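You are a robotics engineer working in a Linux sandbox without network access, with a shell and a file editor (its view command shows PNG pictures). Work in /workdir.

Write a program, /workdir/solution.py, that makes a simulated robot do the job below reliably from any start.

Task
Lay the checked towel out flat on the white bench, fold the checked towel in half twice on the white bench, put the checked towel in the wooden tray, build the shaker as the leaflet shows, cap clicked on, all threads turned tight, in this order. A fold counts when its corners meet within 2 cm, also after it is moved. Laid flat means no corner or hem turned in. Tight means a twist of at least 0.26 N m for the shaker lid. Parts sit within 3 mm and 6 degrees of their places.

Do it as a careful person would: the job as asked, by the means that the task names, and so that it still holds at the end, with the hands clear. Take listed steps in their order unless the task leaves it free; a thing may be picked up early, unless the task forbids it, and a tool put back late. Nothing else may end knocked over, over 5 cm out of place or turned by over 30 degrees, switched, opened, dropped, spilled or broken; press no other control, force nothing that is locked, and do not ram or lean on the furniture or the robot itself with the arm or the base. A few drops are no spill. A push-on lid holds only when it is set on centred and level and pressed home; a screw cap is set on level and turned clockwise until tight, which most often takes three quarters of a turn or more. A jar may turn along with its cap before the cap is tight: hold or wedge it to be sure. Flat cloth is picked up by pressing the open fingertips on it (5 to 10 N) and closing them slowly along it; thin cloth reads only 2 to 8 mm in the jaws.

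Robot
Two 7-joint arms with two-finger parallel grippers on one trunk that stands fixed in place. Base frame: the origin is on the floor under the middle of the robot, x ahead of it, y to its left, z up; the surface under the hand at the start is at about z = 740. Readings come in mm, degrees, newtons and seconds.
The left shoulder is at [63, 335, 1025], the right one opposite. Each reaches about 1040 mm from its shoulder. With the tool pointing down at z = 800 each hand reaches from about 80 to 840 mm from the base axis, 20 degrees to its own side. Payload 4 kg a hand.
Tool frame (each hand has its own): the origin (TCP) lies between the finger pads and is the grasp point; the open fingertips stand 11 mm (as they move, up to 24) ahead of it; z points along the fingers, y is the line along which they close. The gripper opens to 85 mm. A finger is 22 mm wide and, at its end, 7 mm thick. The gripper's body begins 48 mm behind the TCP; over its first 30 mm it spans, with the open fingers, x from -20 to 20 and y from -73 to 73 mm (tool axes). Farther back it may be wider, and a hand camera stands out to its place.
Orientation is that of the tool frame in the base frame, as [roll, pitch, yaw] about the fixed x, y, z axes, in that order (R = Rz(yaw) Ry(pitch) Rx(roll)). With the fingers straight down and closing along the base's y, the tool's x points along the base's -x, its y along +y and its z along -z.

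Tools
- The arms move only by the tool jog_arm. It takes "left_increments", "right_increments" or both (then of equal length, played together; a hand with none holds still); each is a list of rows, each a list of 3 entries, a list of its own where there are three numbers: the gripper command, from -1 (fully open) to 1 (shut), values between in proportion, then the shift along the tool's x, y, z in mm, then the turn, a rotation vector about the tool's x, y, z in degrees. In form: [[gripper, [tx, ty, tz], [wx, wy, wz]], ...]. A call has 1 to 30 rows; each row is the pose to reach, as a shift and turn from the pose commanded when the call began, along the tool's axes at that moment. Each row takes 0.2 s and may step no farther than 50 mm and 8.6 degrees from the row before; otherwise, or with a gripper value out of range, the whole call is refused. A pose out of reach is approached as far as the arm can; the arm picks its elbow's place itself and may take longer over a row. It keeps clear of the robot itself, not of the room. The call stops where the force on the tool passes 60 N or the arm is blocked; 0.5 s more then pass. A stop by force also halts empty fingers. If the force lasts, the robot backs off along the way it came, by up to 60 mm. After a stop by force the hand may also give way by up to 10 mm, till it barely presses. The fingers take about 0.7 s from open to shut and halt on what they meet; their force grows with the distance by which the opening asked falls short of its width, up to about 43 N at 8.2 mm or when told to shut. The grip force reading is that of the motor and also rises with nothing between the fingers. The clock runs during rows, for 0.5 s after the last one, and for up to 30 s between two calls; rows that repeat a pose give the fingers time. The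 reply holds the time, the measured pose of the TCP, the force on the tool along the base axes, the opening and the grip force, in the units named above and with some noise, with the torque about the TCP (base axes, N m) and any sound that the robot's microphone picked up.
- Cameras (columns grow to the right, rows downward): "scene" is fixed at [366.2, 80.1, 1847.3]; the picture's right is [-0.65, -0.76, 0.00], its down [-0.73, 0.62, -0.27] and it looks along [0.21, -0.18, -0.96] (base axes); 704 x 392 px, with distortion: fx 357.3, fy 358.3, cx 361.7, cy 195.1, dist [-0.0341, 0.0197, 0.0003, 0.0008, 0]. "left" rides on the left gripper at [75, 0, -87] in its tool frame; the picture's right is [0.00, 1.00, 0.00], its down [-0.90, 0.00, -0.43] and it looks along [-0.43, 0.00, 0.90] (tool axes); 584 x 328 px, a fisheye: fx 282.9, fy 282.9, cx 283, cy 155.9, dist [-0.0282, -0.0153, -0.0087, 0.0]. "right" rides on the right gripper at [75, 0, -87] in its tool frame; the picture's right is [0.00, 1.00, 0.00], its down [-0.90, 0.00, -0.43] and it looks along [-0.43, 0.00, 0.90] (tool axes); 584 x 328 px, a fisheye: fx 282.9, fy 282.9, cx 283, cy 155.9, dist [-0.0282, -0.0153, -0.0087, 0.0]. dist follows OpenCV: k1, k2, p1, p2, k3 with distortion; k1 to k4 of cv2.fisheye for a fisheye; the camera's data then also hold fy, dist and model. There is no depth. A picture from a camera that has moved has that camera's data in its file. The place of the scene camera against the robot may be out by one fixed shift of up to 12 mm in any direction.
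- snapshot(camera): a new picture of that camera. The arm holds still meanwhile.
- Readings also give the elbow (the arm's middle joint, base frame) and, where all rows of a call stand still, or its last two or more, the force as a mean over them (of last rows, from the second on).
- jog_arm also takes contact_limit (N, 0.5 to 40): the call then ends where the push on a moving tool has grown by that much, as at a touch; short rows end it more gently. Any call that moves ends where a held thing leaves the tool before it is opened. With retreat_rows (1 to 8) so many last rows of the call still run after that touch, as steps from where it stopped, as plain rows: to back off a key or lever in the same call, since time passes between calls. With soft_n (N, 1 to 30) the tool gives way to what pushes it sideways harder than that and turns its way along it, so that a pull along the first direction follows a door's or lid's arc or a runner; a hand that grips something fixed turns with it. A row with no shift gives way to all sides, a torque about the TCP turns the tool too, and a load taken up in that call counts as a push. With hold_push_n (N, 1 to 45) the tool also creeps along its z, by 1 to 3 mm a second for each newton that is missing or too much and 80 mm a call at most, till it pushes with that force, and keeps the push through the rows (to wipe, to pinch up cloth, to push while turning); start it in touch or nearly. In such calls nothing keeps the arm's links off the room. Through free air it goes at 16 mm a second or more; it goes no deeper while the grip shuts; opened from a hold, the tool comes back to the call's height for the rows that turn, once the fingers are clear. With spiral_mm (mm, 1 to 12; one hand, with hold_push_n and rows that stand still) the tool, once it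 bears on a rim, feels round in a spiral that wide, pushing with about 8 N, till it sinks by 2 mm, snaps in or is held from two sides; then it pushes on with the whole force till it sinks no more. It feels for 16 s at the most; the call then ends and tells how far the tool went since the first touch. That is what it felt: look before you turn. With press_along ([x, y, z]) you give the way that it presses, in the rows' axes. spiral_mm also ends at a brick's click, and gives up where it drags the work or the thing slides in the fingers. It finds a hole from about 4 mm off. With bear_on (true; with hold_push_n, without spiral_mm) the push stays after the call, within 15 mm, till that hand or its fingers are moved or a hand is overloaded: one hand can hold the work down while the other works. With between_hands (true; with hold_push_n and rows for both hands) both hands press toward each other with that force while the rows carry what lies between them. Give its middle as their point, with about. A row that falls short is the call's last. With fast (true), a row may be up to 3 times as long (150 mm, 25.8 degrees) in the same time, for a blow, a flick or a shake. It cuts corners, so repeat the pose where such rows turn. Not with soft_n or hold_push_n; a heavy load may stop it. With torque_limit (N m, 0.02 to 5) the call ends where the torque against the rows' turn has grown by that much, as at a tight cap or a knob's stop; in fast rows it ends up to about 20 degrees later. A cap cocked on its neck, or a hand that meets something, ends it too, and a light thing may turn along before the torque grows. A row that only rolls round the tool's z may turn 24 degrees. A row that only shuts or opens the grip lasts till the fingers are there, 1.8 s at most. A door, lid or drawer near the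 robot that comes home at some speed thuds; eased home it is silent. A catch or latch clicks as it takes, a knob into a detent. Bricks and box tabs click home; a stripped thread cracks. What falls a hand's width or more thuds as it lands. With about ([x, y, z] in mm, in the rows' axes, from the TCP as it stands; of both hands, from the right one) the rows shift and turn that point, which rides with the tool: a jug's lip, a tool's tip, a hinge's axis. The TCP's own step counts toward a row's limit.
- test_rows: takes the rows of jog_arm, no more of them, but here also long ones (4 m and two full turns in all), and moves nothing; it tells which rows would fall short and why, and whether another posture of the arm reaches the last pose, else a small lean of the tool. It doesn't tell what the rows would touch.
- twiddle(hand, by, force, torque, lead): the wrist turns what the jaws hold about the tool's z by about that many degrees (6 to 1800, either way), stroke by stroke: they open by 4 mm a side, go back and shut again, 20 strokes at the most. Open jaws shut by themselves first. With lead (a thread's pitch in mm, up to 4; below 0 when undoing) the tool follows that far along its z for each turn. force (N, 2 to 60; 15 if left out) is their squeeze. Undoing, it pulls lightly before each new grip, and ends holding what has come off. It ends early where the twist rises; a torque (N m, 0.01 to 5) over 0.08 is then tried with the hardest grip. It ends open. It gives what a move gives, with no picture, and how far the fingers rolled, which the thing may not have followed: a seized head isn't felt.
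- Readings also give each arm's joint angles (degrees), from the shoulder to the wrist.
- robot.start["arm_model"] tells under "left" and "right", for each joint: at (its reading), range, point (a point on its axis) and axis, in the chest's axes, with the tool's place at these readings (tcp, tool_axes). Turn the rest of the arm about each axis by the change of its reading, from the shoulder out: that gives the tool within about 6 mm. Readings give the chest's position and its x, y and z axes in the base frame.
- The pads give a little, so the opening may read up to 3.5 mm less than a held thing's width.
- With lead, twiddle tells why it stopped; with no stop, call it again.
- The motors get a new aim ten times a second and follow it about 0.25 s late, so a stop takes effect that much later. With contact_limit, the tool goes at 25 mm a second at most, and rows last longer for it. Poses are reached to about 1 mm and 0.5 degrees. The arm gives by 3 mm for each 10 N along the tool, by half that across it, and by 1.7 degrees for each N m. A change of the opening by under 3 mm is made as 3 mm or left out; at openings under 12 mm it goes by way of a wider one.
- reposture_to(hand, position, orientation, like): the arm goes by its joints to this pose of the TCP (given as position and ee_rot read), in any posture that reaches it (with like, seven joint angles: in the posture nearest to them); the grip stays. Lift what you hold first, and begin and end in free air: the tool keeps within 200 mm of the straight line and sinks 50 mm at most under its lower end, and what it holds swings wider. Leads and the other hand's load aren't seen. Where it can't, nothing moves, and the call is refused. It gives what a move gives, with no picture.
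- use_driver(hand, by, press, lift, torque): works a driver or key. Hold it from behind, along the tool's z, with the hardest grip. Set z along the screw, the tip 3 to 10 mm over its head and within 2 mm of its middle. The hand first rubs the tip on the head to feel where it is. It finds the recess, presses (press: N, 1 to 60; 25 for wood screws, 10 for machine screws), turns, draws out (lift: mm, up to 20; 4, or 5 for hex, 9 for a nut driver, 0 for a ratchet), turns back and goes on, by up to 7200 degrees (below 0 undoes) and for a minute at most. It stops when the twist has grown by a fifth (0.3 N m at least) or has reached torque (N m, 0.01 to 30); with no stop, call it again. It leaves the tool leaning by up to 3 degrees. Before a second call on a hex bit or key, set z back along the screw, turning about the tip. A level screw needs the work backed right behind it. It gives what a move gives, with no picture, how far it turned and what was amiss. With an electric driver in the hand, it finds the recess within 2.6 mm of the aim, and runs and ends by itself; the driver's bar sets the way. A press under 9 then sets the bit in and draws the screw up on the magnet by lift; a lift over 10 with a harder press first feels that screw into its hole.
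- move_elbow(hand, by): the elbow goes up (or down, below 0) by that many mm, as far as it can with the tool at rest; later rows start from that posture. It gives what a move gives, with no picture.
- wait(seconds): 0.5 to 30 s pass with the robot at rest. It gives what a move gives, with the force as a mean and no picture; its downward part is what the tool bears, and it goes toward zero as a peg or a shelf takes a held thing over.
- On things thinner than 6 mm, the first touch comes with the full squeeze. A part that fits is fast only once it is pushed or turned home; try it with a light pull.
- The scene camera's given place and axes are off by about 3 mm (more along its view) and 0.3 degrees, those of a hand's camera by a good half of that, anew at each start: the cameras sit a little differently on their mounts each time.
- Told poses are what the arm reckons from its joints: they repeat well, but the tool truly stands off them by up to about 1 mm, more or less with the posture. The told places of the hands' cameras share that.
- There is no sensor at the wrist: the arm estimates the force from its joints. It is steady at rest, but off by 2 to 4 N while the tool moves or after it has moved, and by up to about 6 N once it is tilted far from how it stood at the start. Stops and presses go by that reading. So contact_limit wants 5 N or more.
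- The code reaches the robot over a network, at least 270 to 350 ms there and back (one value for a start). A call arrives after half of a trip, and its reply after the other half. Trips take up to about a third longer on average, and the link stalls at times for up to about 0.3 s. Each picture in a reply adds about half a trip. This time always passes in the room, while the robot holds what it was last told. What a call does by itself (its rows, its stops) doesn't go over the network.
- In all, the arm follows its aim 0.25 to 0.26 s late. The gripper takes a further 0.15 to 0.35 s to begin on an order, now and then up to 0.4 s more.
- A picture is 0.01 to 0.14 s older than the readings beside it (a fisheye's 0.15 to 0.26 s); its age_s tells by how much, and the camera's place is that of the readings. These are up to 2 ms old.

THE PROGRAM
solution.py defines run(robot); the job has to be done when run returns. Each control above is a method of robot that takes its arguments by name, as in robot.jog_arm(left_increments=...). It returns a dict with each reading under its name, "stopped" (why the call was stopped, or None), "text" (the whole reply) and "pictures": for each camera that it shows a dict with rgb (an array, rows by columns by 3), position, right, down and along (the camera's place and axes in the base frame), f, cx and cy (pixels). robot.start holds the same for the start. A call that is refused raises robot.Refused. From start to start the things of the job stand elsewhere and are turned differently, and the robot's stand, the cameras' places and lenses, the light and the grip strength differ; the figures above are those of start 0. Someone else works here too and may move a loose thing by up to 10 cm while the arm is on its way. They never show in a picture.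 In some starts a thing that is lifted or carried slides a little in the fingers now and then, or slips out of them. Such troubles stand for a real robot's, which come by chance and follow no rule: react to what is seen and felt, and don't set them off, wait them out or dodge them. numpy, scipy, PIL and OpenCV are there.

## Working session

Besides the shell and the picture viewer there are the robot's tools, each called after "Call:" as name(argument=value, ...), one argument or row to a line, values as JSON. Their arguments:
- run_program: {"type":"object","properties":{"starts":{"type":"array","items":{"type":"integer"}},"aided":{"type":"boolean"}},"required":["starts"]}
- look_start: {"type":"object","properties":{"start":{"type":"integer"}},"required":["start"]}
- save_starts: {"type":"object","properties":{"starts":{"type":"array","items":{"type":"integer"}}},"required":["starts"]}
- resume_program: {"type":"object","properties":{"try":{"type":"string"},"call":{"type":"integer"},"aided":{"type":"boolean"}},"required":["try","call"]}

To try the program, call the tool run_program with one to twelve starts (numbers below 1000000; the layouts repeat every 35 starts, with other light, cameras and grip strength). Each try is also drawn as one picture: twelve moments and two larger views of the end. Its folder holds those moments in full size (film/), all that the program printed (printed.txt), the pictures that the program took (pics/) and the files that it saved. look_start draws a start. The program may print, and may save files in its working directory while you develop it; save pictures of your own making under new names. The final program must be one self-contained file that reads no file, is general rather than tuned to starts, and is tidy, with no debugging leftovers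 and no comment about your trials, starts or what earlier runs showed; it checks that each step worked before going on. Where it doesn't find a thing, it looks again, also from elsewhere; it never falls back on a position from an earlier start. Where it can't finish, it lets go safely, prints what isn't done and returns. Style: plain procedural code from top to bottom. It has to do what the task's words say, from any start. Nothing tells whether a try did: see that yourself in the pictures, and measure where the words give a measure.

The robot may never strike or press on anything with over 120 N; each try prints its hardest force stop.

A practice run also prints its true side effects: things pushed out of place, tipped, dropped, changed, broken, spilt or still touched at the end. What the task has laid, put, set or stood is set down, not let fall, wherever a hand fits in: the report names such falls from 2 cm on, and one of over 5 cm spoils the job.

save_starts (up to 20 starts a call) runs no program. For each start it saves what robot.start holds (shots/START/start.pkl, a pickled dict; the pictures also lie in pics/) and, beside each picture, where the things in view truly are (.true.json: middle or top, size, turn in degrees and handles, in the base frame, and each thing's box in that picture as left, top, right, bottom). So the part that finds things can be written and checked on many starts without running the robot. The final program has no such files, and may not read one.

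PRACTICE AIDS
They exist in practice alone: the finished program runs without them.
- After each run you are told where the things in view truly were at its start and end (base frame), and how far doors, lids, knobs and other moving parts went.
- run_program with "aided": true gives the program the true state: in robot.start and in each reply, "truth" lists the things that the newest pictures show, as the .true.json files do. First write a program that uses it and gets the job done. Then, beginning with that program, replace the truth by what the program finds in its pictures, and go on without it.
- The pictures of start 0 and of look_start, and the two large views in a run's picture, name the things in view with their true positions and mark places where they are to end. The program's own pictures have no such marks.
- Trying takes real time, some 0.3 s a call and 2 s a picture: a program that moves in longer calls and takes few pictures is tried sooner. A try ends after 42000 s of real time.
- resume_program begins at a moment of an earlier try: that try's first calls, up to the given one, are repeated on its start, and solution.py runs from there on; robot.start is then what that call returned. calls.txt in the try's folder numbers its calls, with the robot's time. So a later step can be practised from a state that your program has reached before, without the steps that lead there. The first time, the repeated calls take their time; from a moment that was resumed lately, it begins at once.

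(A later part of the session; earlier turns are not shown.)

View /tmp/v.png

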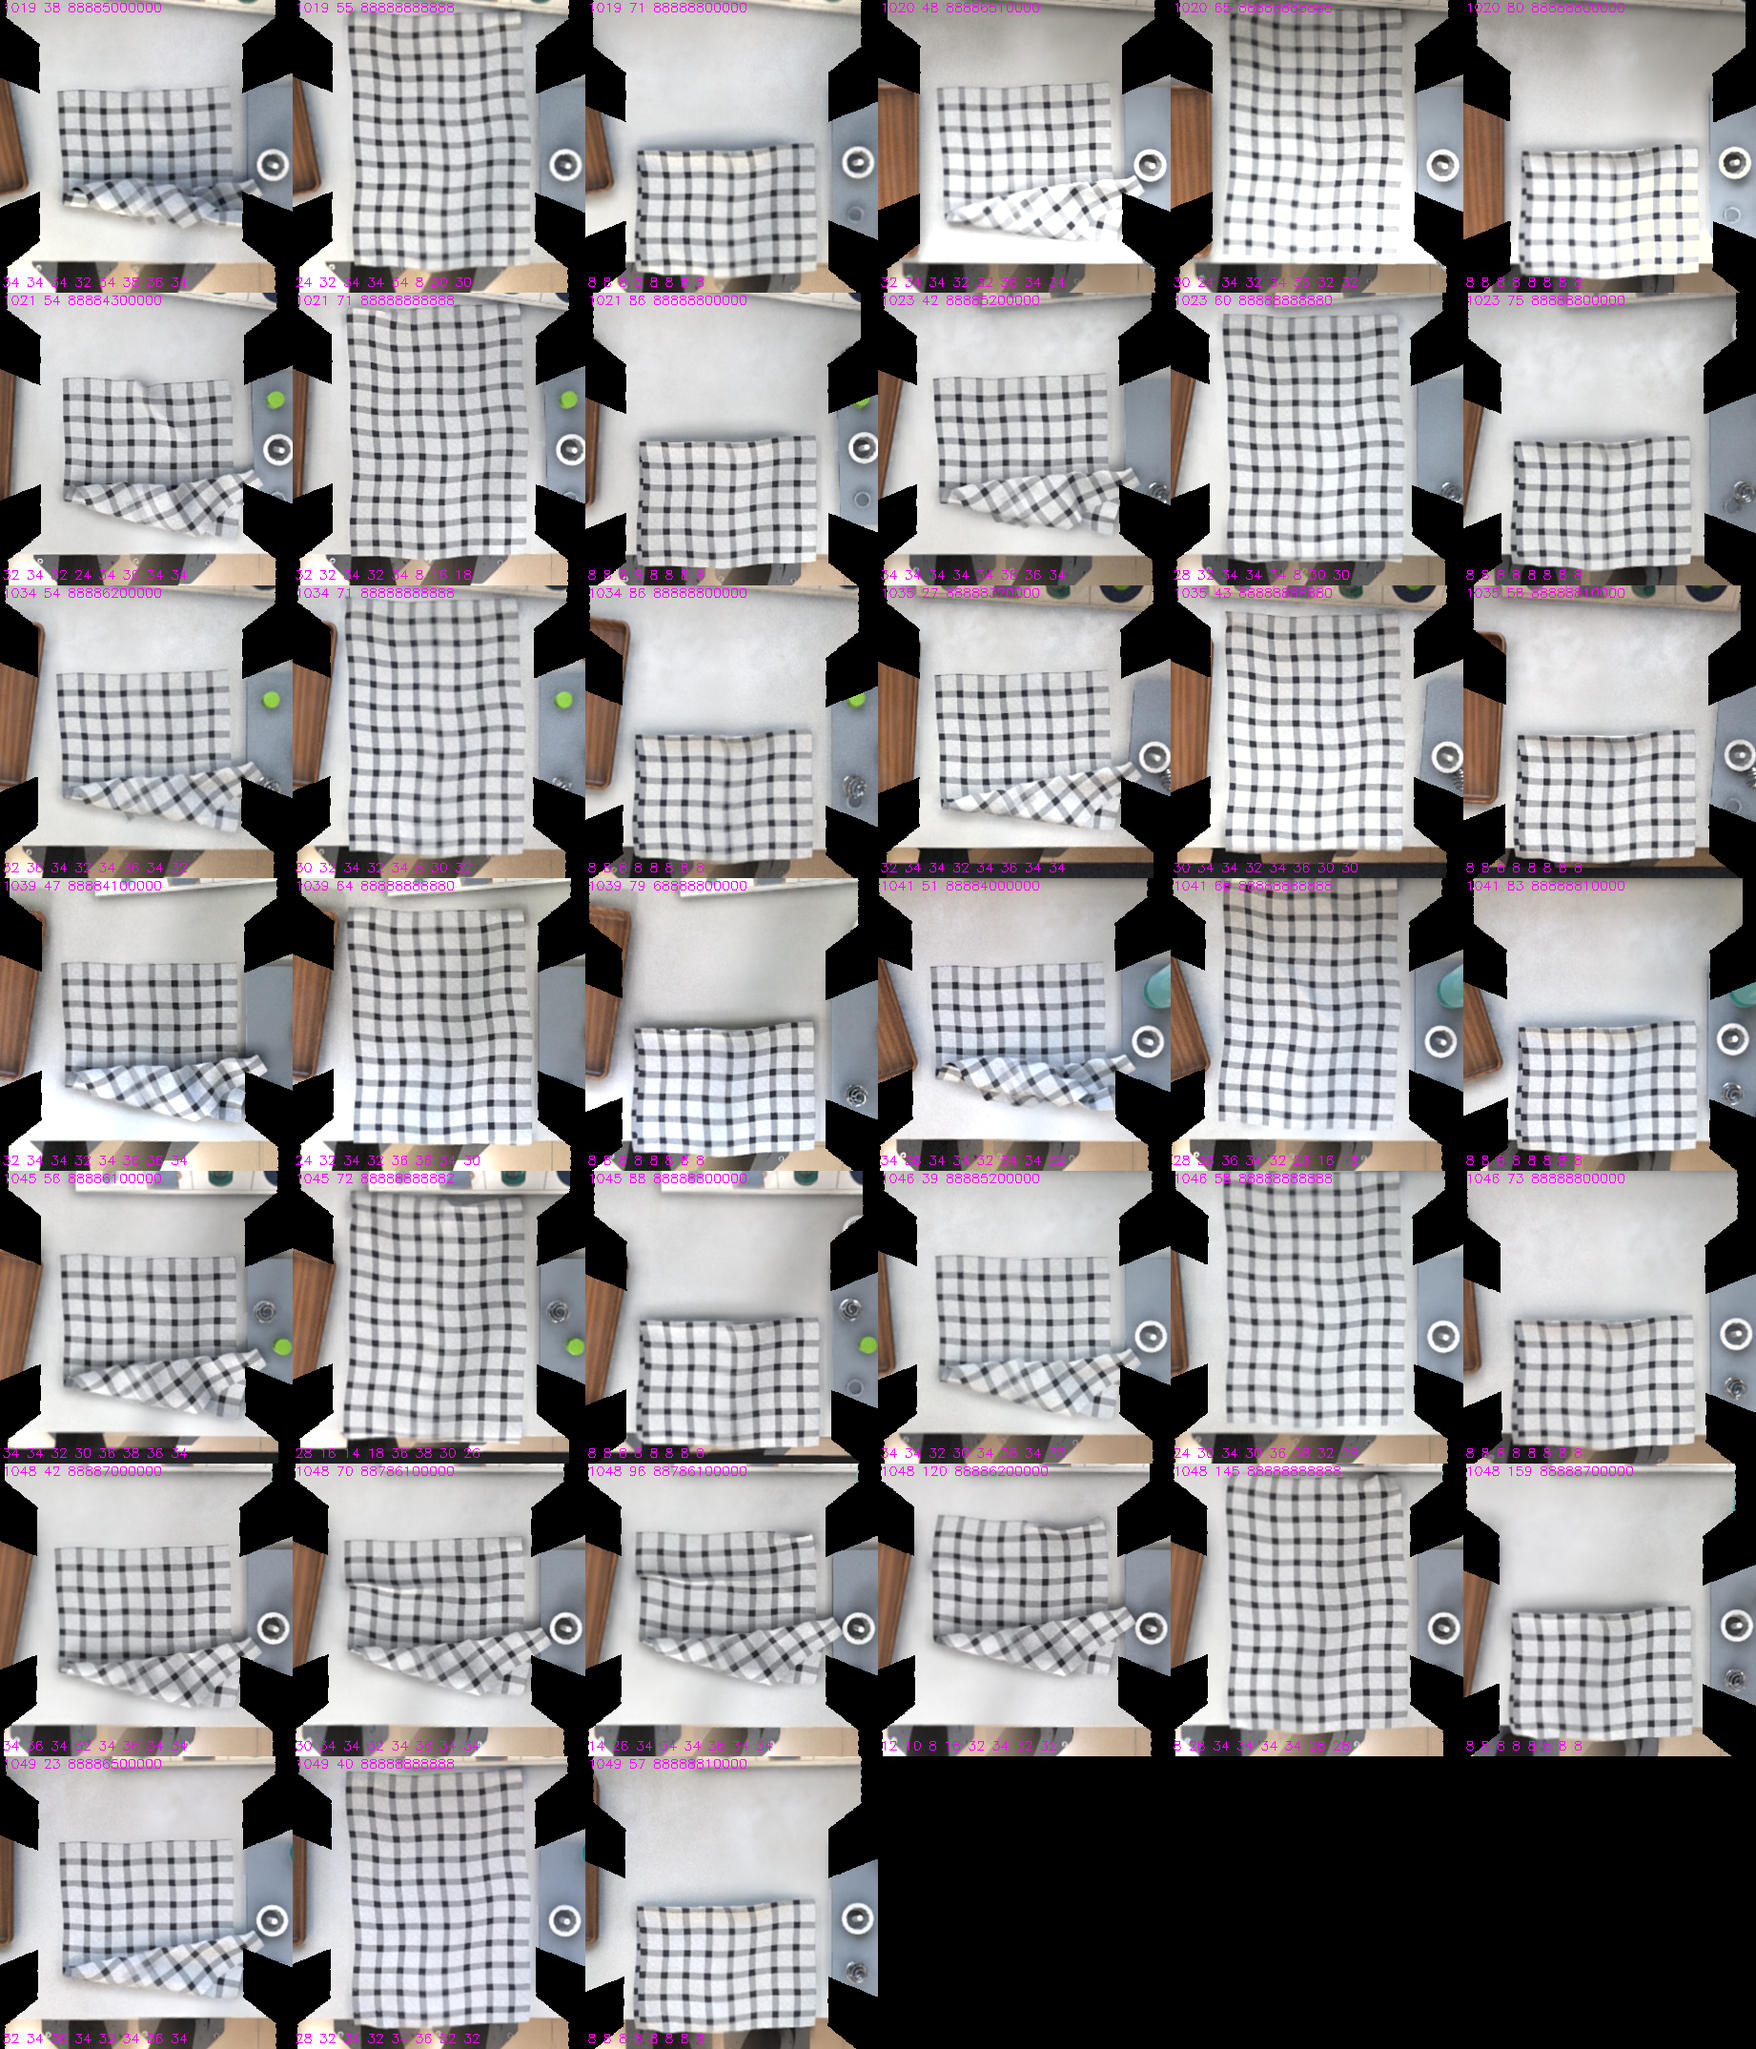

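```bash
cd /workdir; ls; wc -l src/*.py; cat src/a_motion.py
```

```text
base.py
build.py
c2.py
c3.py
c4.py
cloth.py
ds.py
ed.py
elb.py
eyes.py
eyes2.py
final_035.py
ld.py
lg.sh
lg2.sh
lib0.py
mkwhich.py
mock.py
mock2.py
mont.py
old_solution_029.py
ov.py
ov2.py
pics
pv.py
runs
see.py
sh.py
shl.sh
shots
sm.py
sm2.py
sm3.py
solution.py
src
start0
t1.py
t10.py
t11.py
t12.py
t13.py
t14.py
t15.py
t16.py
t17.py
t18.py
t19.py
t2.py
t20.py
t21.py
t3.py
t4.py
t5.py
t6.py
t7.py
t8.py
t9.py
tc.py
vt.py
vt1.py
vt2.py
vt3.py
vt4.py
vt5.py
vt6.py
which.py
  229 src/a_motion.py
  347 src/b_eyes.py
  537 src/c_towel.py
  497 src/d_shaker.py
    3 src/variants.py
  139 src/z_dev.py
 1752 total
"""Lays the towel flat, folds it twice, puts it in the tray and builds the shaker. Units: mm, degrees, newtons."""
import math
import re

import cv2
import numpy as np
from scipy.optimize import least_squares, minimize
from scipy.spatial.transform import Rotation

TOP = 740.0
UP = np.array([0.0, 0.0, 1.0])
HANDS = ("left", "right")
SHOULDER = {"left": np.array([63.0, 335.0, 1025.0]), "right": np.array([63.0, -335.0, 1025.0])}
UPRIGHT = (0, 0, 0)

now = {}    # the robot, its last reply, what it has heard, and the opening last asked of each hand
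aim = {}    # the yaw and tilt with which each hand carries the cloth
scene = {}  # what the cameras have found


class Trouble(Exception):
    """A step has not worked."""


# ---------------------------------------------------------------- geometry

def unit(v):
    return np.array(v, float) / np.linalg.norm(v)


def heading(angle):
    return np.array([math.cos(math.radians(angle)), math.sin(math.radians(angle)), 0.0])


def bearing(v):
    return math.degrees(math.atan2(v[1], v[0]))


def left_of(v):
    return np.array([-v[1], v[0]])


def turn(vector):
    return Rotation.from_rotvec(np.asarray(vector, float), degrees=True).as_matrix()


def turn_vector(r):
    return Rotation.from_matrix(r).as_rotvec(degrees=True)


def down(yaw):
    """Fingers straight down, with the hand's camera on the side that yaw points to."""
    return turn(UP * yaw) @ np.diag([1.0, -1.0, -1.0])


def yaw_across(direction, near):
    """The yaw nearest to near at which the fingers close along this direction."""
    return (bearing(direction) - near) % 180 - 90 + near


def tip_reach(opening):
    """How far the fingertips stand ahead of the TCP."""
    return math.sqrt(57 ** 2 - (opening / 2 - 5.5) ** 2) - 33


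def wrist_span(hand, p, r):
    return np.linalg.norm(p - 309.5 * r[:, 2] - SHOULDER[hand])


def lean(hand, p, yaw, tilt=UPRIGHT):
    """Fingers down and tilted as asked, leant further where the wrist would be too far from the shoulder or too near."""
    axis, r, angle = heading(bearing(p - SHOULDER[hand]) - 90), turn(tilt) @ down(yaw), 0.0
    while wrist_span(hand, p, turn(axis * angle) @ r) > 720 and angle < 75:
        angle += 0.5
    while wrist_span(hand, p, turn(axis * angle) @ r) < 290 and angle > -45:
        angle -= 0.5
    return turn(axis * angle) @ r


def by_tips(hand, tips, yaw, tilt=UPRIGHT, opening=0):
    """The pose that has the point between the fingertips at tips."""
    r = lean(hand, tips + 24 * UP, yaw, tilt)
    return tips - tip_reach(opening) * r[:, 2], r, opening


def by_finger(point, r, opening, side):
    """The pose that has the tip of one finger at this point; the other lies to this side along the tool's y."""
    return point - r[:, 2] * tip_reach(opening) + side * r[:, 1] * opening / 2, r, opening


def rolled(hand, tips, roll):
    """Fingers closing sideways and pointing to the left by roll."""
    for pitch in np.arange(0, 30.5, 0.5):
        tilt = turn([roll, 0, 0]) @ turn([0, pitch, 0])
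        r = tilt @ down(0)
        if wrist_span(hand, tips - 24 * r[:, 2], r) >= 296:
            break
    return lean(hand, tips + 24 * UP, 0, turn_vector(tilt))


def line(p0, r0, p, r, opening, step=45, count=1):
    """The poses along a straight way, in at least count rows."""
    w = turn_vector(r @ r0.T)
    count = max(count, math.ceil(np.linalg.norm(p - p0) / step), math.ceil(np.linalg.norm(w) / 7.5))
    return [(p0 + (p - p0) * k / count, turn(w * k / count) @ r0, opening) for k in range(1, count + 1)]


def tool_pose(hand, angles):
    model = now["robot"].start["arm_model"][hand]
    r, p = np.eye(3), np.array(now["robot"].start["chest position"], float)
    for axis, point, at, angle in zip(model["axis"], model["point"], model["at"], angles):
        step = turn(unit(axis) * (angle - at))
        p, r = p + r @ (point - step @ point), r @ step
    return r @ model["tcp"] + p, r @ np.array(model["tool_axes"]).T


def upright_posture(hand, p, r):
    """Joint angles for this pose with the elbow up."""
    model = now["robot"].start["arm_model"][hand]
    limits = np.array(model["range"])

    def miss(angles):
        position, orientation = tool_pose(hand, angles)
        return np.r_[position - p, 5 * turn_vector(orientation @ r.T), 0.05 * angles[2]]
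    best = None
    for roll in (0, 110, -110):
        first = [bearing(p - SHOULDER[hand]) * model["axis"][0][2], 25, 0, 85, 0, 70, roll]
        fit = least_squares(miss, first, bounds=(limits[:, 0] + 3, limits[:, 1] - 3), max_nfev=40)
        if best is None or fit.cost < best.cost - 0.1:
            best = fit
        if best.cost < 0.05:
            break
    return best.x


# ---------------------------------------------------------------- readings and motion

def pos(hand):
    return np.array(now["reply"][hand + "_position"], float)


def rot(hand):
    return Rotation.from_euler("xyz", now["reply"][hand + "_ee_rot"], degrees=True).as_matrix()


def tip(hand, opening=0):
    return pos(hand) + tip_reach(opening) * rot(hand)[:, 2]


def gap(hand):
    return now["reply"][hand + "_finger_gap"]


def here(hand, opening, shift=(0, 0, 0)):
    return pos(hand) + shift, rot(hand), opening


def call(control, **arguments):
    """Runs one of the robot's controls, and gives the reason why it stopped, or an empty text."""
    now["reply"] = reply = getattr(now["robot"], control)(**arguments)
    log_reply(control, arguments, reply)  #dev
    now["heard"] += "".join(re.findall(r"heard:.*", reply["text"]))
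    stopped = reply["stopped"] or ""
    if "blocked" in stopped or "passed its limit" in stopped:
        raise Trouble("an arm met something on its way")
    return stopped


def rows_to(hand, path):
    p0, r0 = pos(hand), rot(hand)
    return [[float(np.clip(1 - opening / 42.5, -1, 1)), (r0.T @ (p - p0)).tolist(), turn_vector(r0.T @ r).tolist()]
            for p, r, opening in path]


def play(paths, **options):
    """Takes one hand or both through lists of (position, orientation, opening). Gives the reason for a stop."""
    fine = {hand: [here(hand, 0)] for hand in paths}
    for poses in zip(*paths.values()):
        count = max(len(line(*fine[hand][-1][:2], *pose, 48)) for hand, pose in zip(paths, poses))
        for hand, pose in zip(paths, poses):
            fine[hand] += line(*fine[hand][-1][:2], *pose, 48, count)
    stopped = call("jog_arm", **{hand + "_increments": rows_to(hand, path[1:31]) for hand, path in fine.items()}, **options)
    now.update({hand: path[:31][-1][2] for hand, path in fine.items()})
    done = int(re.search(r"row (\d+)|$", stopped)[1] or 30)
    still_held = "left the tool" in stopped and all(gap(hand) > 0.4 for hand in paths)
    rest = {hand: path[done + 1:] for hand, path in fine.items() if path[done + 1:]}
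    if stopped and not still_held:
        return stopped
    return play(rest, **options) if rest else ""


def move(hand, p, r=None, opening=None, step=45, **options):
    r, opening = rot(hand) if r is None else r, now[hand] if opening is None else opening
    return play({hand: line(pos(hand), rot(hand), np.array(p, float), r, opening, step)}, **options)


def glide(goals):
    """Straight ways for one hand or both, ending together."""
    play({hand: [goal] for hand, goal in goals.items()})


def swing(hand, p, r):
    """Goes to a pose by the joints, and ends with the elbow up."""
    p = np.array(p, float)
    try:
        call("reposture_to", hand=hand, position=p.tolist(), like=upright_posture(hand, p, r).tolist(),
             orientation=Rotation.from_matrix(r).as_euler("xyz", degrees=True).tolist())
    except now["robot"].Refused:
        log("    >> REFUSED swing", hand, p.round())  #dev
        move(hand, p, r)


def jaws(hand, opening):
    play({hand: [here(hand, opening)]})


def sink(hand, z, limit=6):
    """Goes gently down to this height. Tells whether it touched something on the way."""
    return "changed by" in move(hand, np.r_[pos(hand)[:2], z], step=2.5, contact_limit=limit)


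def bear(paths, newtons, **options):
    """Presses with this force over and above what the hands read in free air."""
    idle = np.mean([now["reply"][hand + "_force"][2] for hand in paths])
    return play(paths, hold_push_n=float(np.clip(newtons + idle, max(4, newtons - 3), min(45, newtons + 8))), **options)


def downward(hand):
    return (-rot(hand)[2]).tolist()
```

```bash
cd /workdir; cat src/d_shaker.py
```

```text
# ---------------------------------------------------------------- the shaker's parts

# Width in the jaws, opening to come down with, radius; over the part's foot: where the fingertips meet something, where they hold.
PARTS = {"strainer": (9.3, 24, 27, 22, 24), "ball": (39, 60, 21, 0, 5), "ring": (60, 80, 32, 0, 1.5),
         "lid": (60.5, 80, 32, 0, 5), "cap": (26.7, 48, 15, 0, 6)}
# Height of a part's foot over the bench when it has been set on, how much more means that it stands on a rim, spirals to try then.
SEATS = {"strainer": (129, 8, (5, 8)), "ring": (124.5, 14, ()), "lid": (143, 3, (5,)), "cap": (157.5, 7, (5, 8))}
RIM = 151  # height of the bottle's mouth
# Where the right hand looks over the parts: ahead of the bench's edge, to the left of the towel's middle, pitch.
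LOOKOUTS = ((160, -223, 0), (290, -263, -20), (130, -70, 0), (320, -90, -10), (90, -330, 0))

loose = {}  # the parts still to be put in, and where they were last seen


def open_bench(name):
    """A test for the points where this part may lie."""
    taken = [(loose["strainer"], 35)] if name == "ball" and loose.get("strainer") is not None else []
    if scene.get("held"):
        taken += [(scene["work"] + [0, y], radius) for y, radius in ((0, 45), (70, 80), (150, 90))]
    taken += [(p, 22) for p in scene["outline"][::60]]
    rim = tray_rim(-50, 600)

    def test(points):
        x, y = points[..., 0], points[..., 1]
        far = np.maximum(scene["foot"](y) + 10, scene["edge"] + 410) if name in PARTS else scene["edge"] + 450
        good = (x > scene["edge"] - 5) & (x < far) & (y < rim - 10)
        for (a, b), radius in taken:
            good &= (x - a) ** 2 + (y - b) ** 2 > radius ** 2
        return good
    return test


def note_parts(pics):
    centre = np.array([scene["edge"] + 215, scene["middle"][1] - 170])
    for name in loose:
        test = open_bench(name)
        place, score = max((spot(pic, name, centre, 330, allowed=test) for pic in pics), key=lambda found: found[1])
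        loose[name] = place if score >= 1 else None
        log("    >> seen", name, place.round(), round(float(score), 1))  #dev
    if not scene.get("held"):
        scene["bottle"] = bottle_pose(pics, centre, 330, open_bench("bottle"))
        log("    >> seen bottle", scene["bottle"])  #dev


def fly(p, yaw=0, tilt=UPRIGHT):
    """Takes the empty right hand to a place, over the top of everything."""
    r = lean("right", p, yaw, tilt)
    if np.linalg.norm((p - pos("right"))[:2]) > 130 or np.linalg.norm(turn_vector(r @ rot("right").T)) > 25:
        if pos("right")[2] < TOP + 215:
            move("right", np.r_[pos("right")[:2], TOP + 230])
        above = np.r_[p[:2], max(p[2], TOP + 230)]
        swing("right", above, lean("right", above, yaw, tilt))
    move("right", p, r, 85)


def survey(wanted=None):
    """Looks over the parts from two places, and from more as long as the wanted one is not seen."""
    pics = []
    for x, y, pitch in LOOKOUTS:
        fly(np.array([scene["edge"] + x, scene["middle"][1] + y, TOP + 270]), 0, (0, pitch, 0))
        mark("survey")  #dev
        pics.append(snap("right"))
        if len(pics) >= 2:
            note_parts(pics)
            if wanted is None or dict(loose, bottle=scene["bottle"])[wanted] is not None:
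                return pics
    raise Trouble(f"the {wanted} was not found")


def locate(name):
    """Looks at a part from right above it, and gives that picture."""
    for _ in range(6):
        if loose[name] is None:
            survey(name)
        guess = loose[name]
        if scene.get("held") and np.linalg.norm(guess - scene["work"]) < 110:
            step_aside(guess)
        fly(np.r_[guess, TOP + 190])
        mark("close " + name)  #dev
        pic = snap("right")
        place, score = spot(pic, name, guess, 110, allowed=open_bench(name))
        log("    >> close", name, (place - scene["bias"]).round(1), round(float(score), 1))  #dev
        loose[name] = place - scene["bias"] if score >= 1 else None
        if score >= 1 and np.linalg.norm(place - guess) < 25:
            return pic
    raise Trouble(f"the {name} was not found")


def obstacles(but):
    """What stands about on the bench, as (place, radius, top)."""
    things = [(place, PARTS[name][2] + 22 * (name == "ring"), TOP + 48) for name, place in loose.items() if place is not None and name != but]
    if scene["bottle"] and but != "bottle":
        middle, tilt, _ = scene["bottle"]
        things.append((middle[:2], 34 if tilt < 20 else 80, TOP + 174))
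    return things


def lowest(place, r, drop, things):
    """The lowest height at which the right hand, with a load that reaches down by drop, clears everything here."""
    outline = ((place, 48, -drop), (place, 78, 30), (place + 75 * r[:2, 0], 38, 55))
    return max([TOP + 20 + drop] + [top + 10 - under for centre, radius, top in things for p, reach, under in outline
                                    if np.linalg.norm(p - centre) < radius + reach])


def free_yaw(centre, opening, things):
    """The least turn of the hand at which its fingers, and beside the bottle its body, have room."""
    def room(yaw):
        ahead, across = heading(yaw)[:2], heading(yaw + 90)[:2]
        fingers = [(centre + side * across * (opening / 2 + s), 12) for side in (1, -1) for s in (0, 12)]
        body = [(centre + side * across * 55, 22) for side in (1, -1)] + [(centre + 75 * ahead, 35)]
        return min([6] + [np.linalg.norm(p - place) - radius - reach for place, radius, top in things
                          for p, reach in fingers + body * (top > TOP + 60)])
    return max(range(-90, 91, 10), key=lambda yaw: room(yaw) - abs(yaw) / 30)


def grasp(name):
    """Feels for the surface beside a part and takes the part. Gives the TCP's place as seen from the middle of its foot."""
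    width, opening, _, met, held = PARTS[name]
    for _ in range(5):
        pic, centre, things = locate(name), loose[name], obstacles(name)
        loop = [(centre + 44 * heading(loop_heading(pic, centre, TOP + 12))[:2], 24, TOP)] if name == "ring" else []
        yaw = free_yaw(centre, opening, things + loop)
        r = lean("right", np.r_[centre, TOP + 70], yaw)
        place, reach = centre - 10 * r[:2, 2], tip_reach(opening)
        if abs(yaw) > 25:
            swing("right", np.r_[place, TOP + 200], r)
        move("right", np.r_[place, max(TOP + 58 + reach, lowest(place, r, reach, things))], r, opening)
        touched = sink("right", TOP - 7 + met + reach)
        level = pos("right")[2] - reach - met
        log("    >> touch", name, yaw, touched, round(level, 1))  #dev
        if touched and level < TOP + (16 if name == "ball" else 12):
            play({"right": [(np.r_[place, level + held + tip_reach(width)], r, opening)] * 2})
            jaws("right", 0)
            log("    >> got", name, gap("right"))  #dev
            if holds(name):
                return pos("right") - np.r_[centre, level]
            jaws("right", opening)
        move("right", np.r_[place, TOP + 190])
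    raise Trouble(f"the {name} could not be picked up")


def holds(name):
    width, slack = (60, 6) if name == "bottle" else (PARTS[name][0], 9 if name == "ball" else 4.5)
    return abs(gap("right") - width) < slack


def bring(name, grip, place):
    """Carries a part low over the bench to above this place. Tells whether it is still in the fingers."""
    start, r, things = pos("right")[:2], rot("right"), obstacles(name)
    stops = np.linspace(start, place + grip[:2], 2 + int(np.linalg.norm(place + grip[:2] - start) / 28))
    heights = [lowest(p, r, grip[2], things) for p in stops]
    way = [np.r_[p, max(heights[max(k - 1, 0):k + 2])] for k, p in enumerate(stops)] + [np.r_[stops[-1], heights[-1]]] * 2
    way[0][2] = max(way[0][2], pos("right")[2])
    play({"right": [(p, r, 0) for p in way]})
    if holds(name):
        return True
    log("    >> SLIPPED", name)  #dev
    if name in loose:
        loose[name] = pos("right")[:2] if pos("right")[2] - grip[2] < TOP + 70 else None
    rise()
    return False


def rise(z=TOP + 230):
    move("right", np.r_[pos("right")[:2], max(z, pos("right")[2])], step=30)


def set_down(name, grip, place):
    if bring(name, grip, place):
        sink("right", TOP - 8 + grip[2])
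        jaws("right", PARTS[name][1])
        loose[name] = place
        rise(TOP + 190)


def free_place(pics, near):
    """An even, empty place among the parts."""
    points = grid((scene["edge"] + 200, scene["middle"][1] - 265), 190, TOP + 4, 2.0)
    steps = [np.hypot(*np.gradient(cv2.GaussianBlur(np.log(sample(pic, points).mean(-1) + 0.1), (7, 7), 0))) for pic in pics]
    seen = np.isfinite(steps)
    even = seen.any(0) & (np.where(seen, steps, 0).sum(0) < 0.05 * seen.sum(0))
    room = np.minimum(2 * cv2.distanceTransform(np.uint8(even), cv2.DIST_L2, 3), 30)
    for place, radius, _ in obstacles(None):
        room += np.minimum(np.linalg.norm(points[..., :2] - place, axis=-1) - radius - 50, 0)
    inside = (abs(points[..., 0] - scene["edge"] - 250) < 125) & (abs(points[..., 1] - points[..., 1].mean()) < 55)
    score = np.where(inside, room - np.linalg.norm(points[..., :2] - near, axis=-1) / 60, -999)
    return points[np.unravel_index(score.argmax(), score.shape)][:2]


def make_room(pics):
    """Moves the parts that lie where the towel is to be spread. Tells whether the hand went over to them."""
    def in_the_way():
        return [name for name, place in loose.items() if place is not None and place[1] > scene["middle"][1] - WIDE / 2 - 28]
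    note_parts(pics)
    if not in_the_way():
        return False
    move("left", pos("left") + [0, 100, 0])
    pics = survey()
    for _ in range(4):
        for name in in_the_way():
            place = free_place(pics, loose[name])
            log("    >> clear", name, place)  #dev
            set_down(name, grasp(name), place)
    rise()
    return True


# ---------------------------------------------------------------- the bottle

def locate_bottle():
    for _ in range(6):
        if scene["bottle"] is None:
            survey("bottle")
        guess = scene["bottle"][0][:2]
        fly(np.r_[guess, TOP + 250])
        mark("close bottle")  #dev
        scene["bottle"] = bottle_pose([snap("right")], guess, 180, open_bench("bottle"))
        log("    >> close bottle", scene["bottle"])  #dev
        if scene["bottle"] and np.linalg.norm(scene["bottle"][0][:2] - guess) < 30:
            return scene["bottle"]
    raise Trouble("the bottle was not found")


def raise_bottle(middle, tilt, az):
    """Stands a toppled bottle up. Where the hand can't get at it for that, it lays it nearer, with its mouth ahead."""
    p, yaw = middle + 12 * bottle_axis(tilt, az), float(np.clip(az, -160, 170))
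    for pitch in np.arange(tilt - (58 if abs(az) < 60 else 90), -41, -1):
        r = turn(UP * yaw) @ turn([0, pitch, 0]) @ down(0)
        if wrist_span("right", p, r) < 716:
            break
    slant, (x, y) = tilt - pitch, scene["work"]
    swing("right", p - 70 * r[:, 2] + 70 * UP, r)
    move("right", p - 70 * r[:, 2], r, 85)
    move("right", p - 2 * r[:, 2], step=15, contact_limit=12)
    jaws("right", 0)
    if slant < 76:
        place, height, r = np.array([max(x + 60, 560), y]), 87, turn(UP * -10) @ turn([0, -slant, 0]) @ down(0)
    else:
        place, height, r = np.array([min(x, 520), y - 20]), 31, turn([0, 90 - slant, 0]) @ down(0)
    log("    >> raise", slant, pitch, yaw, gap("right"))  #dev
    if holds("bottle"):
        move("right", p + [-25, 0, 90], step=20)
    if holds("bottle"):
        swing("right", np.r_[place, TOP + 160], r)
    if holds("bottle"):
        move("right", np.r_[place, TOP + height + 16], step=20)
        sink("right", TOP + height - 12)
    scene["bottle"] = (pos("right"), 0, 0)
    jaws("right", 85)
    move("right", pos("right") - 60 * rot("right")[:, 2] + 10 * UP, step=20)
    rise(TOP + 260)


def shift_bottle(centre):
    """Carries the standing bottle to the work place. Tells whether it got there."""
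    r = lean("right", np.r_[centre, TOP + 185], 0)
    move("right", np.r_[centre, TOP + 185], r)
    if not move("right", np.r_[centre, TOP + 118], step=15, contact_limit=10):
        jaws("right", 0)
    there = holds("bottle") and bring("bottle", np.array([0, 0, 118]), scene["work"]) and sink("right", TOP + 100)
    scene["bottle"] = (pos("right"), 0, 0)
    jaws("right", 85)
    rise(TOP + 250)
    return there


def hold_bottle():
    """The left hand takes the bottle from the side. Tells whether it has it."""
    r = turn(heading(-175) * 60) @ down(95)
    p = np.r_[scene["work"] - 6 * heading(-85)[:2], TOP + 63]
    swing("left", np.r_[scene["work"] + [0, 190], TOP + 190], r)
    move("left", p - 80 * r[:, 2], r, 85)
    move("left", p, step=15)
    jaws("left", 0)
    scene["held"] = abs(gap("left") - 59) < 6
    if not scene["held"]:
        release_bottle()
    return scene["held"]


def step_aside(place):
    """The left hand carries the bottle away from a part that has come to lie beside it."""
    x, y = scene["work"]
    choices = np.clip([place[0] - 135, place[0] + 135], max(scene["edge"] + 70, 380), min(scene["edge"] + 340, 670))
    shift = max(choices, key=lambda to: min(abs(to - place[0]), 120) + 30 * ((to - place[0]) * (x - place[0]) > 0)) - x
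    log("    >> step aside", shift)  #dev
    rise()
    play({"left": [here("left", 0, (shift * s, 0, z)) for s, z in ((0, 6), (0.25, 8), (0.5, 8), (0.75, 8), (1, 8), (1, 4), (1, 0), (1, 0))]})
    scene["work"] = np.array([x + shift, y])
    scene["bottle"] = (np.r_[scene["work"], TOP + 75], 0, 0)


def release_bottle():
    jaws("left", 85)
    move("left", pos("left") - 110 * rot("left")[:, 2])
    move("left", pos("left") + [0, 90, 70])


def stand_bottle():
    scene.update(outline=np.empty((0, 2)), bottle=None)
    scene["work"] = np.array([min(scene["edge"] + 250, 580), min(scene["middle"][1] - 3, tray_rim(100, 400) - 170)])
    clear = np.r_[scene["work"] + [0, 380], TOP + 260]
    move("left", clear, lean("left", clear, -90), 85)
    placed = False
    for _ in range(10):
        middle, tilt, az = locate_bottle()
        if tilt > 20:
            raise_bottle(middle, tilt, az)
            placed = False
        elif not placed or np.linalg.norm(middle[:2] - scene["work"]) > 10:
            placed = shift_bottle(middle[:2])
        elif hold_bottle():
            scene["bottle"] = (np.r_[scene["work"], TOP + 75], 0, 0)
            return
    raise Trouble("the bottle could not be stood up and held")


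# ---------------------------------------------------------------- building the shaker

def side_place():
    """A clear place beside the bottle."""
    x, y = scene["work"] + [110, -95]
    return np.array([min(x, scene["foot"](y) - 65), y])


def hook_on(grip):
    """Dips one side of the ring or lid down beside the neck, draws that side against the neck and levels it there."""
    r = rot("right")
    way = unit(r[:, 0] * [1, 1, 0])

    def pose(offset, z, tilt):
        slant = turn(np.cross(UP, way) * tilt)
        return np.r_[scene["work"], TOP + RIM + z] + offset * way + slant @ grip, slant @ r, 0
    dip = [(4, z, 12) for z in (20, 20, 12, 6, 3, 1.5, 1.5)] + [(offset, 1.5, 12) for offset in (2, 0, -1.5, -2.5, -2.5)]
    play({"right": [pose(*step) for step in dip + [(-2.5, 0, 8), (-2.5, -1.5, 4), (-2.5, -3, 0), (-1, -4, 0), (0, -4, 0)]]})


def seat(name, grip):
    """Lowers the held part on to the bottle, feeling round for its place if it bears on a rim. Tells whether it went in."""
    height, slack, spirals = SEATS[name]
    if name in ("ring", "lid"):
        hook_on(grip)
        log("    >> hooked", now["reply"]["right_force"])  #dev
    for spiral in (*spirals, 0):
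        sink("right", TOP + height + grip[2] - 6)
        log("    >> seat", name, round(pos("right")[2] - grip[2], 1), ((pos("right") - grip)[:2] - scene["work"]).round(1))  #dev
        tw("seat " + name, "right")  #dev
        if pos("right")[2] - grip[2] < TOP + height + slack:
            return holds(name)
        if spiral and holds(name):
            bear({"right": [here("right", 0)] * 3}, 10, spiral_mm=spiral, press_along=downward("right"))
    return False


def fit(name, finish):
    """Fetches a part, brings it over the bottle and finishes it there. The lid and the cap are first set level on the bench."""
    for _ in range(5):
        grip = grasp(name)
        if name in ("lid", "cap") and np.linalg.norm(loose[name] - side_place()) > 20:
            set_down(name, grip, side_place())
        elif bring(name, grip, scene["work"]):
            if finish(name, grip):
                del loose[name]
                rise()
                return
            rise(TOP + 190 + grip[2])
            set_down(name, grip, side_place())
    raise Trouble(f"the {name} could not be put on")


def drop_in(name, grip):
    if sink("right", TOP + 147 + grip[2], 8):
        return False
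    jaws("right", 52)
    return True


def set_on(name, grip):
    if not seat(name, grip):
        return False
    jaws("right", PARTS[name][1] - 8)
    return True


def twist(by, **options):
    """Turns the lid stroke by stroke. Gives how far the fingers rolled, and whether the twist rose."""
    stopped = call("twiddle", hand="right", by=by, force=20, lead=math.copysign(3.5, by), **options)
    now["right"] = gap("right")
    return abs(float(re.search(r"fingers rolled: (\S+)", now["reply"]["text"])[1])), "torque" in stopped


def screw_on(name, grip):
    if not seat(name, grip):
        return False
    total, tight = 0, False
    while not tight and total < 2000:
        rolled_by, tight = twist(1080, torque=0.42)
        total += max(rolled_by, 1 if tight else 300)
    tw("screwed", "right")  #dev
    if tight and total > 250:
        jaws("right", 76)
        return True
    twist(-total - 180 if tight else -180)
    jaws("right", 0)
    return False


def click_on(name, grip):
    now["heard"] = ""
    clicked = lambda: bool(re.search("snap|click", now["heard"]))
    if not seat(name, grip):
        return False
    bear({"right": [here("right", 0)] * 10}, 45, press_along=downward("right"))
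    tw("pressed", "right")  #dev
    jaws("right", 40)
    for _ in range(3):
        if not clicked():
            move("right", np.r_[pos("right")[:2], TOP + 215], step=15)
            jaws("right", 0)
            sink("right", TOP + 192)
            bear({"right": [here("right", 0)] * 10}, 45, press_along=downward("right"))
            tw("pressed again", "right")  #dev
    if not clicked():
        raise Trouble("the cap was not heard to click")
    return True


def true_up_camera():
    """The strainer in the bottle's mouth is at a known place: where the camera sees it tells the camera's own error."""
    fly(np.r_[scene["work"], TOP + 300])
    mark("bias")  #dev
    place, score = spot(snap("right"), "strainer", scene["work"], 15, TOP + SEATS["strainer"][0])
    log("    >> bias", (place - scene["work"]).round(1), round(float(score), 1))  #dev
    if score >= 1 and np.linalg.norm(place - scene["work"]) < 6:
        scene["bias"] = place - scene["work"]


def build_shaker():
    stand_bottle()
    fit("ball", drop_in)
    fit("strainer", set_on)
    true_up_camera()
    fit("ring", set_on)
    fit("lid", screw_on)
    fit("cap", click_on)
    release_bottle()
    tw("end", "right")  #dev


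# ---------------------------------------------------------------- the job

def spread_towel():
    pics = find_scene()
    if make_room(pics) | nudge_tray():
        pics = look_down(scene["middle"])
    lay_flat(pics)


def let_go_safely():
    """Lowers what the hands hold till it is borne, opens them and draws them back."""
    holding = [hand for hand in HANDS if now[hand] == 0 and gap(hand) > 0.4 and not (hand == "left" and scene.get("held"))]
    hanging = [hand for hand in holding if gap(hand) < 7 and pos(hand)[2] > TOP + 170]
    try:
        if hanging:
            ahead = max(0, scene["edge"] + 250 - min(pos(hand)[0] for hand in hanging))
            glide({hand: here(hand, 0, (ahead, 0, 0)) for hand in hanging})
        for hand in holding:
            move(hand, pos(hand) - UP * max(0, tip(hand)[2] - TOP - 15), step=5, contact_limit=8)
    except (Trouble, now["robot"].Refused):
        print("What the hands hold could not be lowered all the way.")
    for hand in reversed(HANDS):
        try:
            jaws(hand, min(85, gap(hand) + 25))
            move(hand, pos(hand) - 70 * rot(hand)[:, 2] + 30 * UP, step=20)
        except (Trouble, now["robot"].Refused):
            print(f"The {hand} hand could not be drawn back.")


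def run(robot):
    for memory in (now, aim, scene, loose):
        memory.clear()
    now.update(robot=robot, reply=robot.start, heard="", left=85, right=85)
    scene.update(bias=np.zeros(2))
    loose.update(dict.fromkeys(PARTS))
    steps = [("laying the towel flat", spread_towel), ("the first fold", fold_across), ("the second fold", fold_along),
             ("putting the towel in the tray", put_in_tray), ("building the shaker", build_shaker)]
    return dev_run(steps)  #dev
    for k, (_, step) in enumerate(steps):
        try:
            step()
        except (Trouble, robot.Refused) as trouble:
            let_go_safely()
            print(f"Stopped: {trouble}. Not done: {', '.join(name for name, _ in steps[k:])}.")
            return
    print("The towel lies folded in the tray and the shaker is built.")
```

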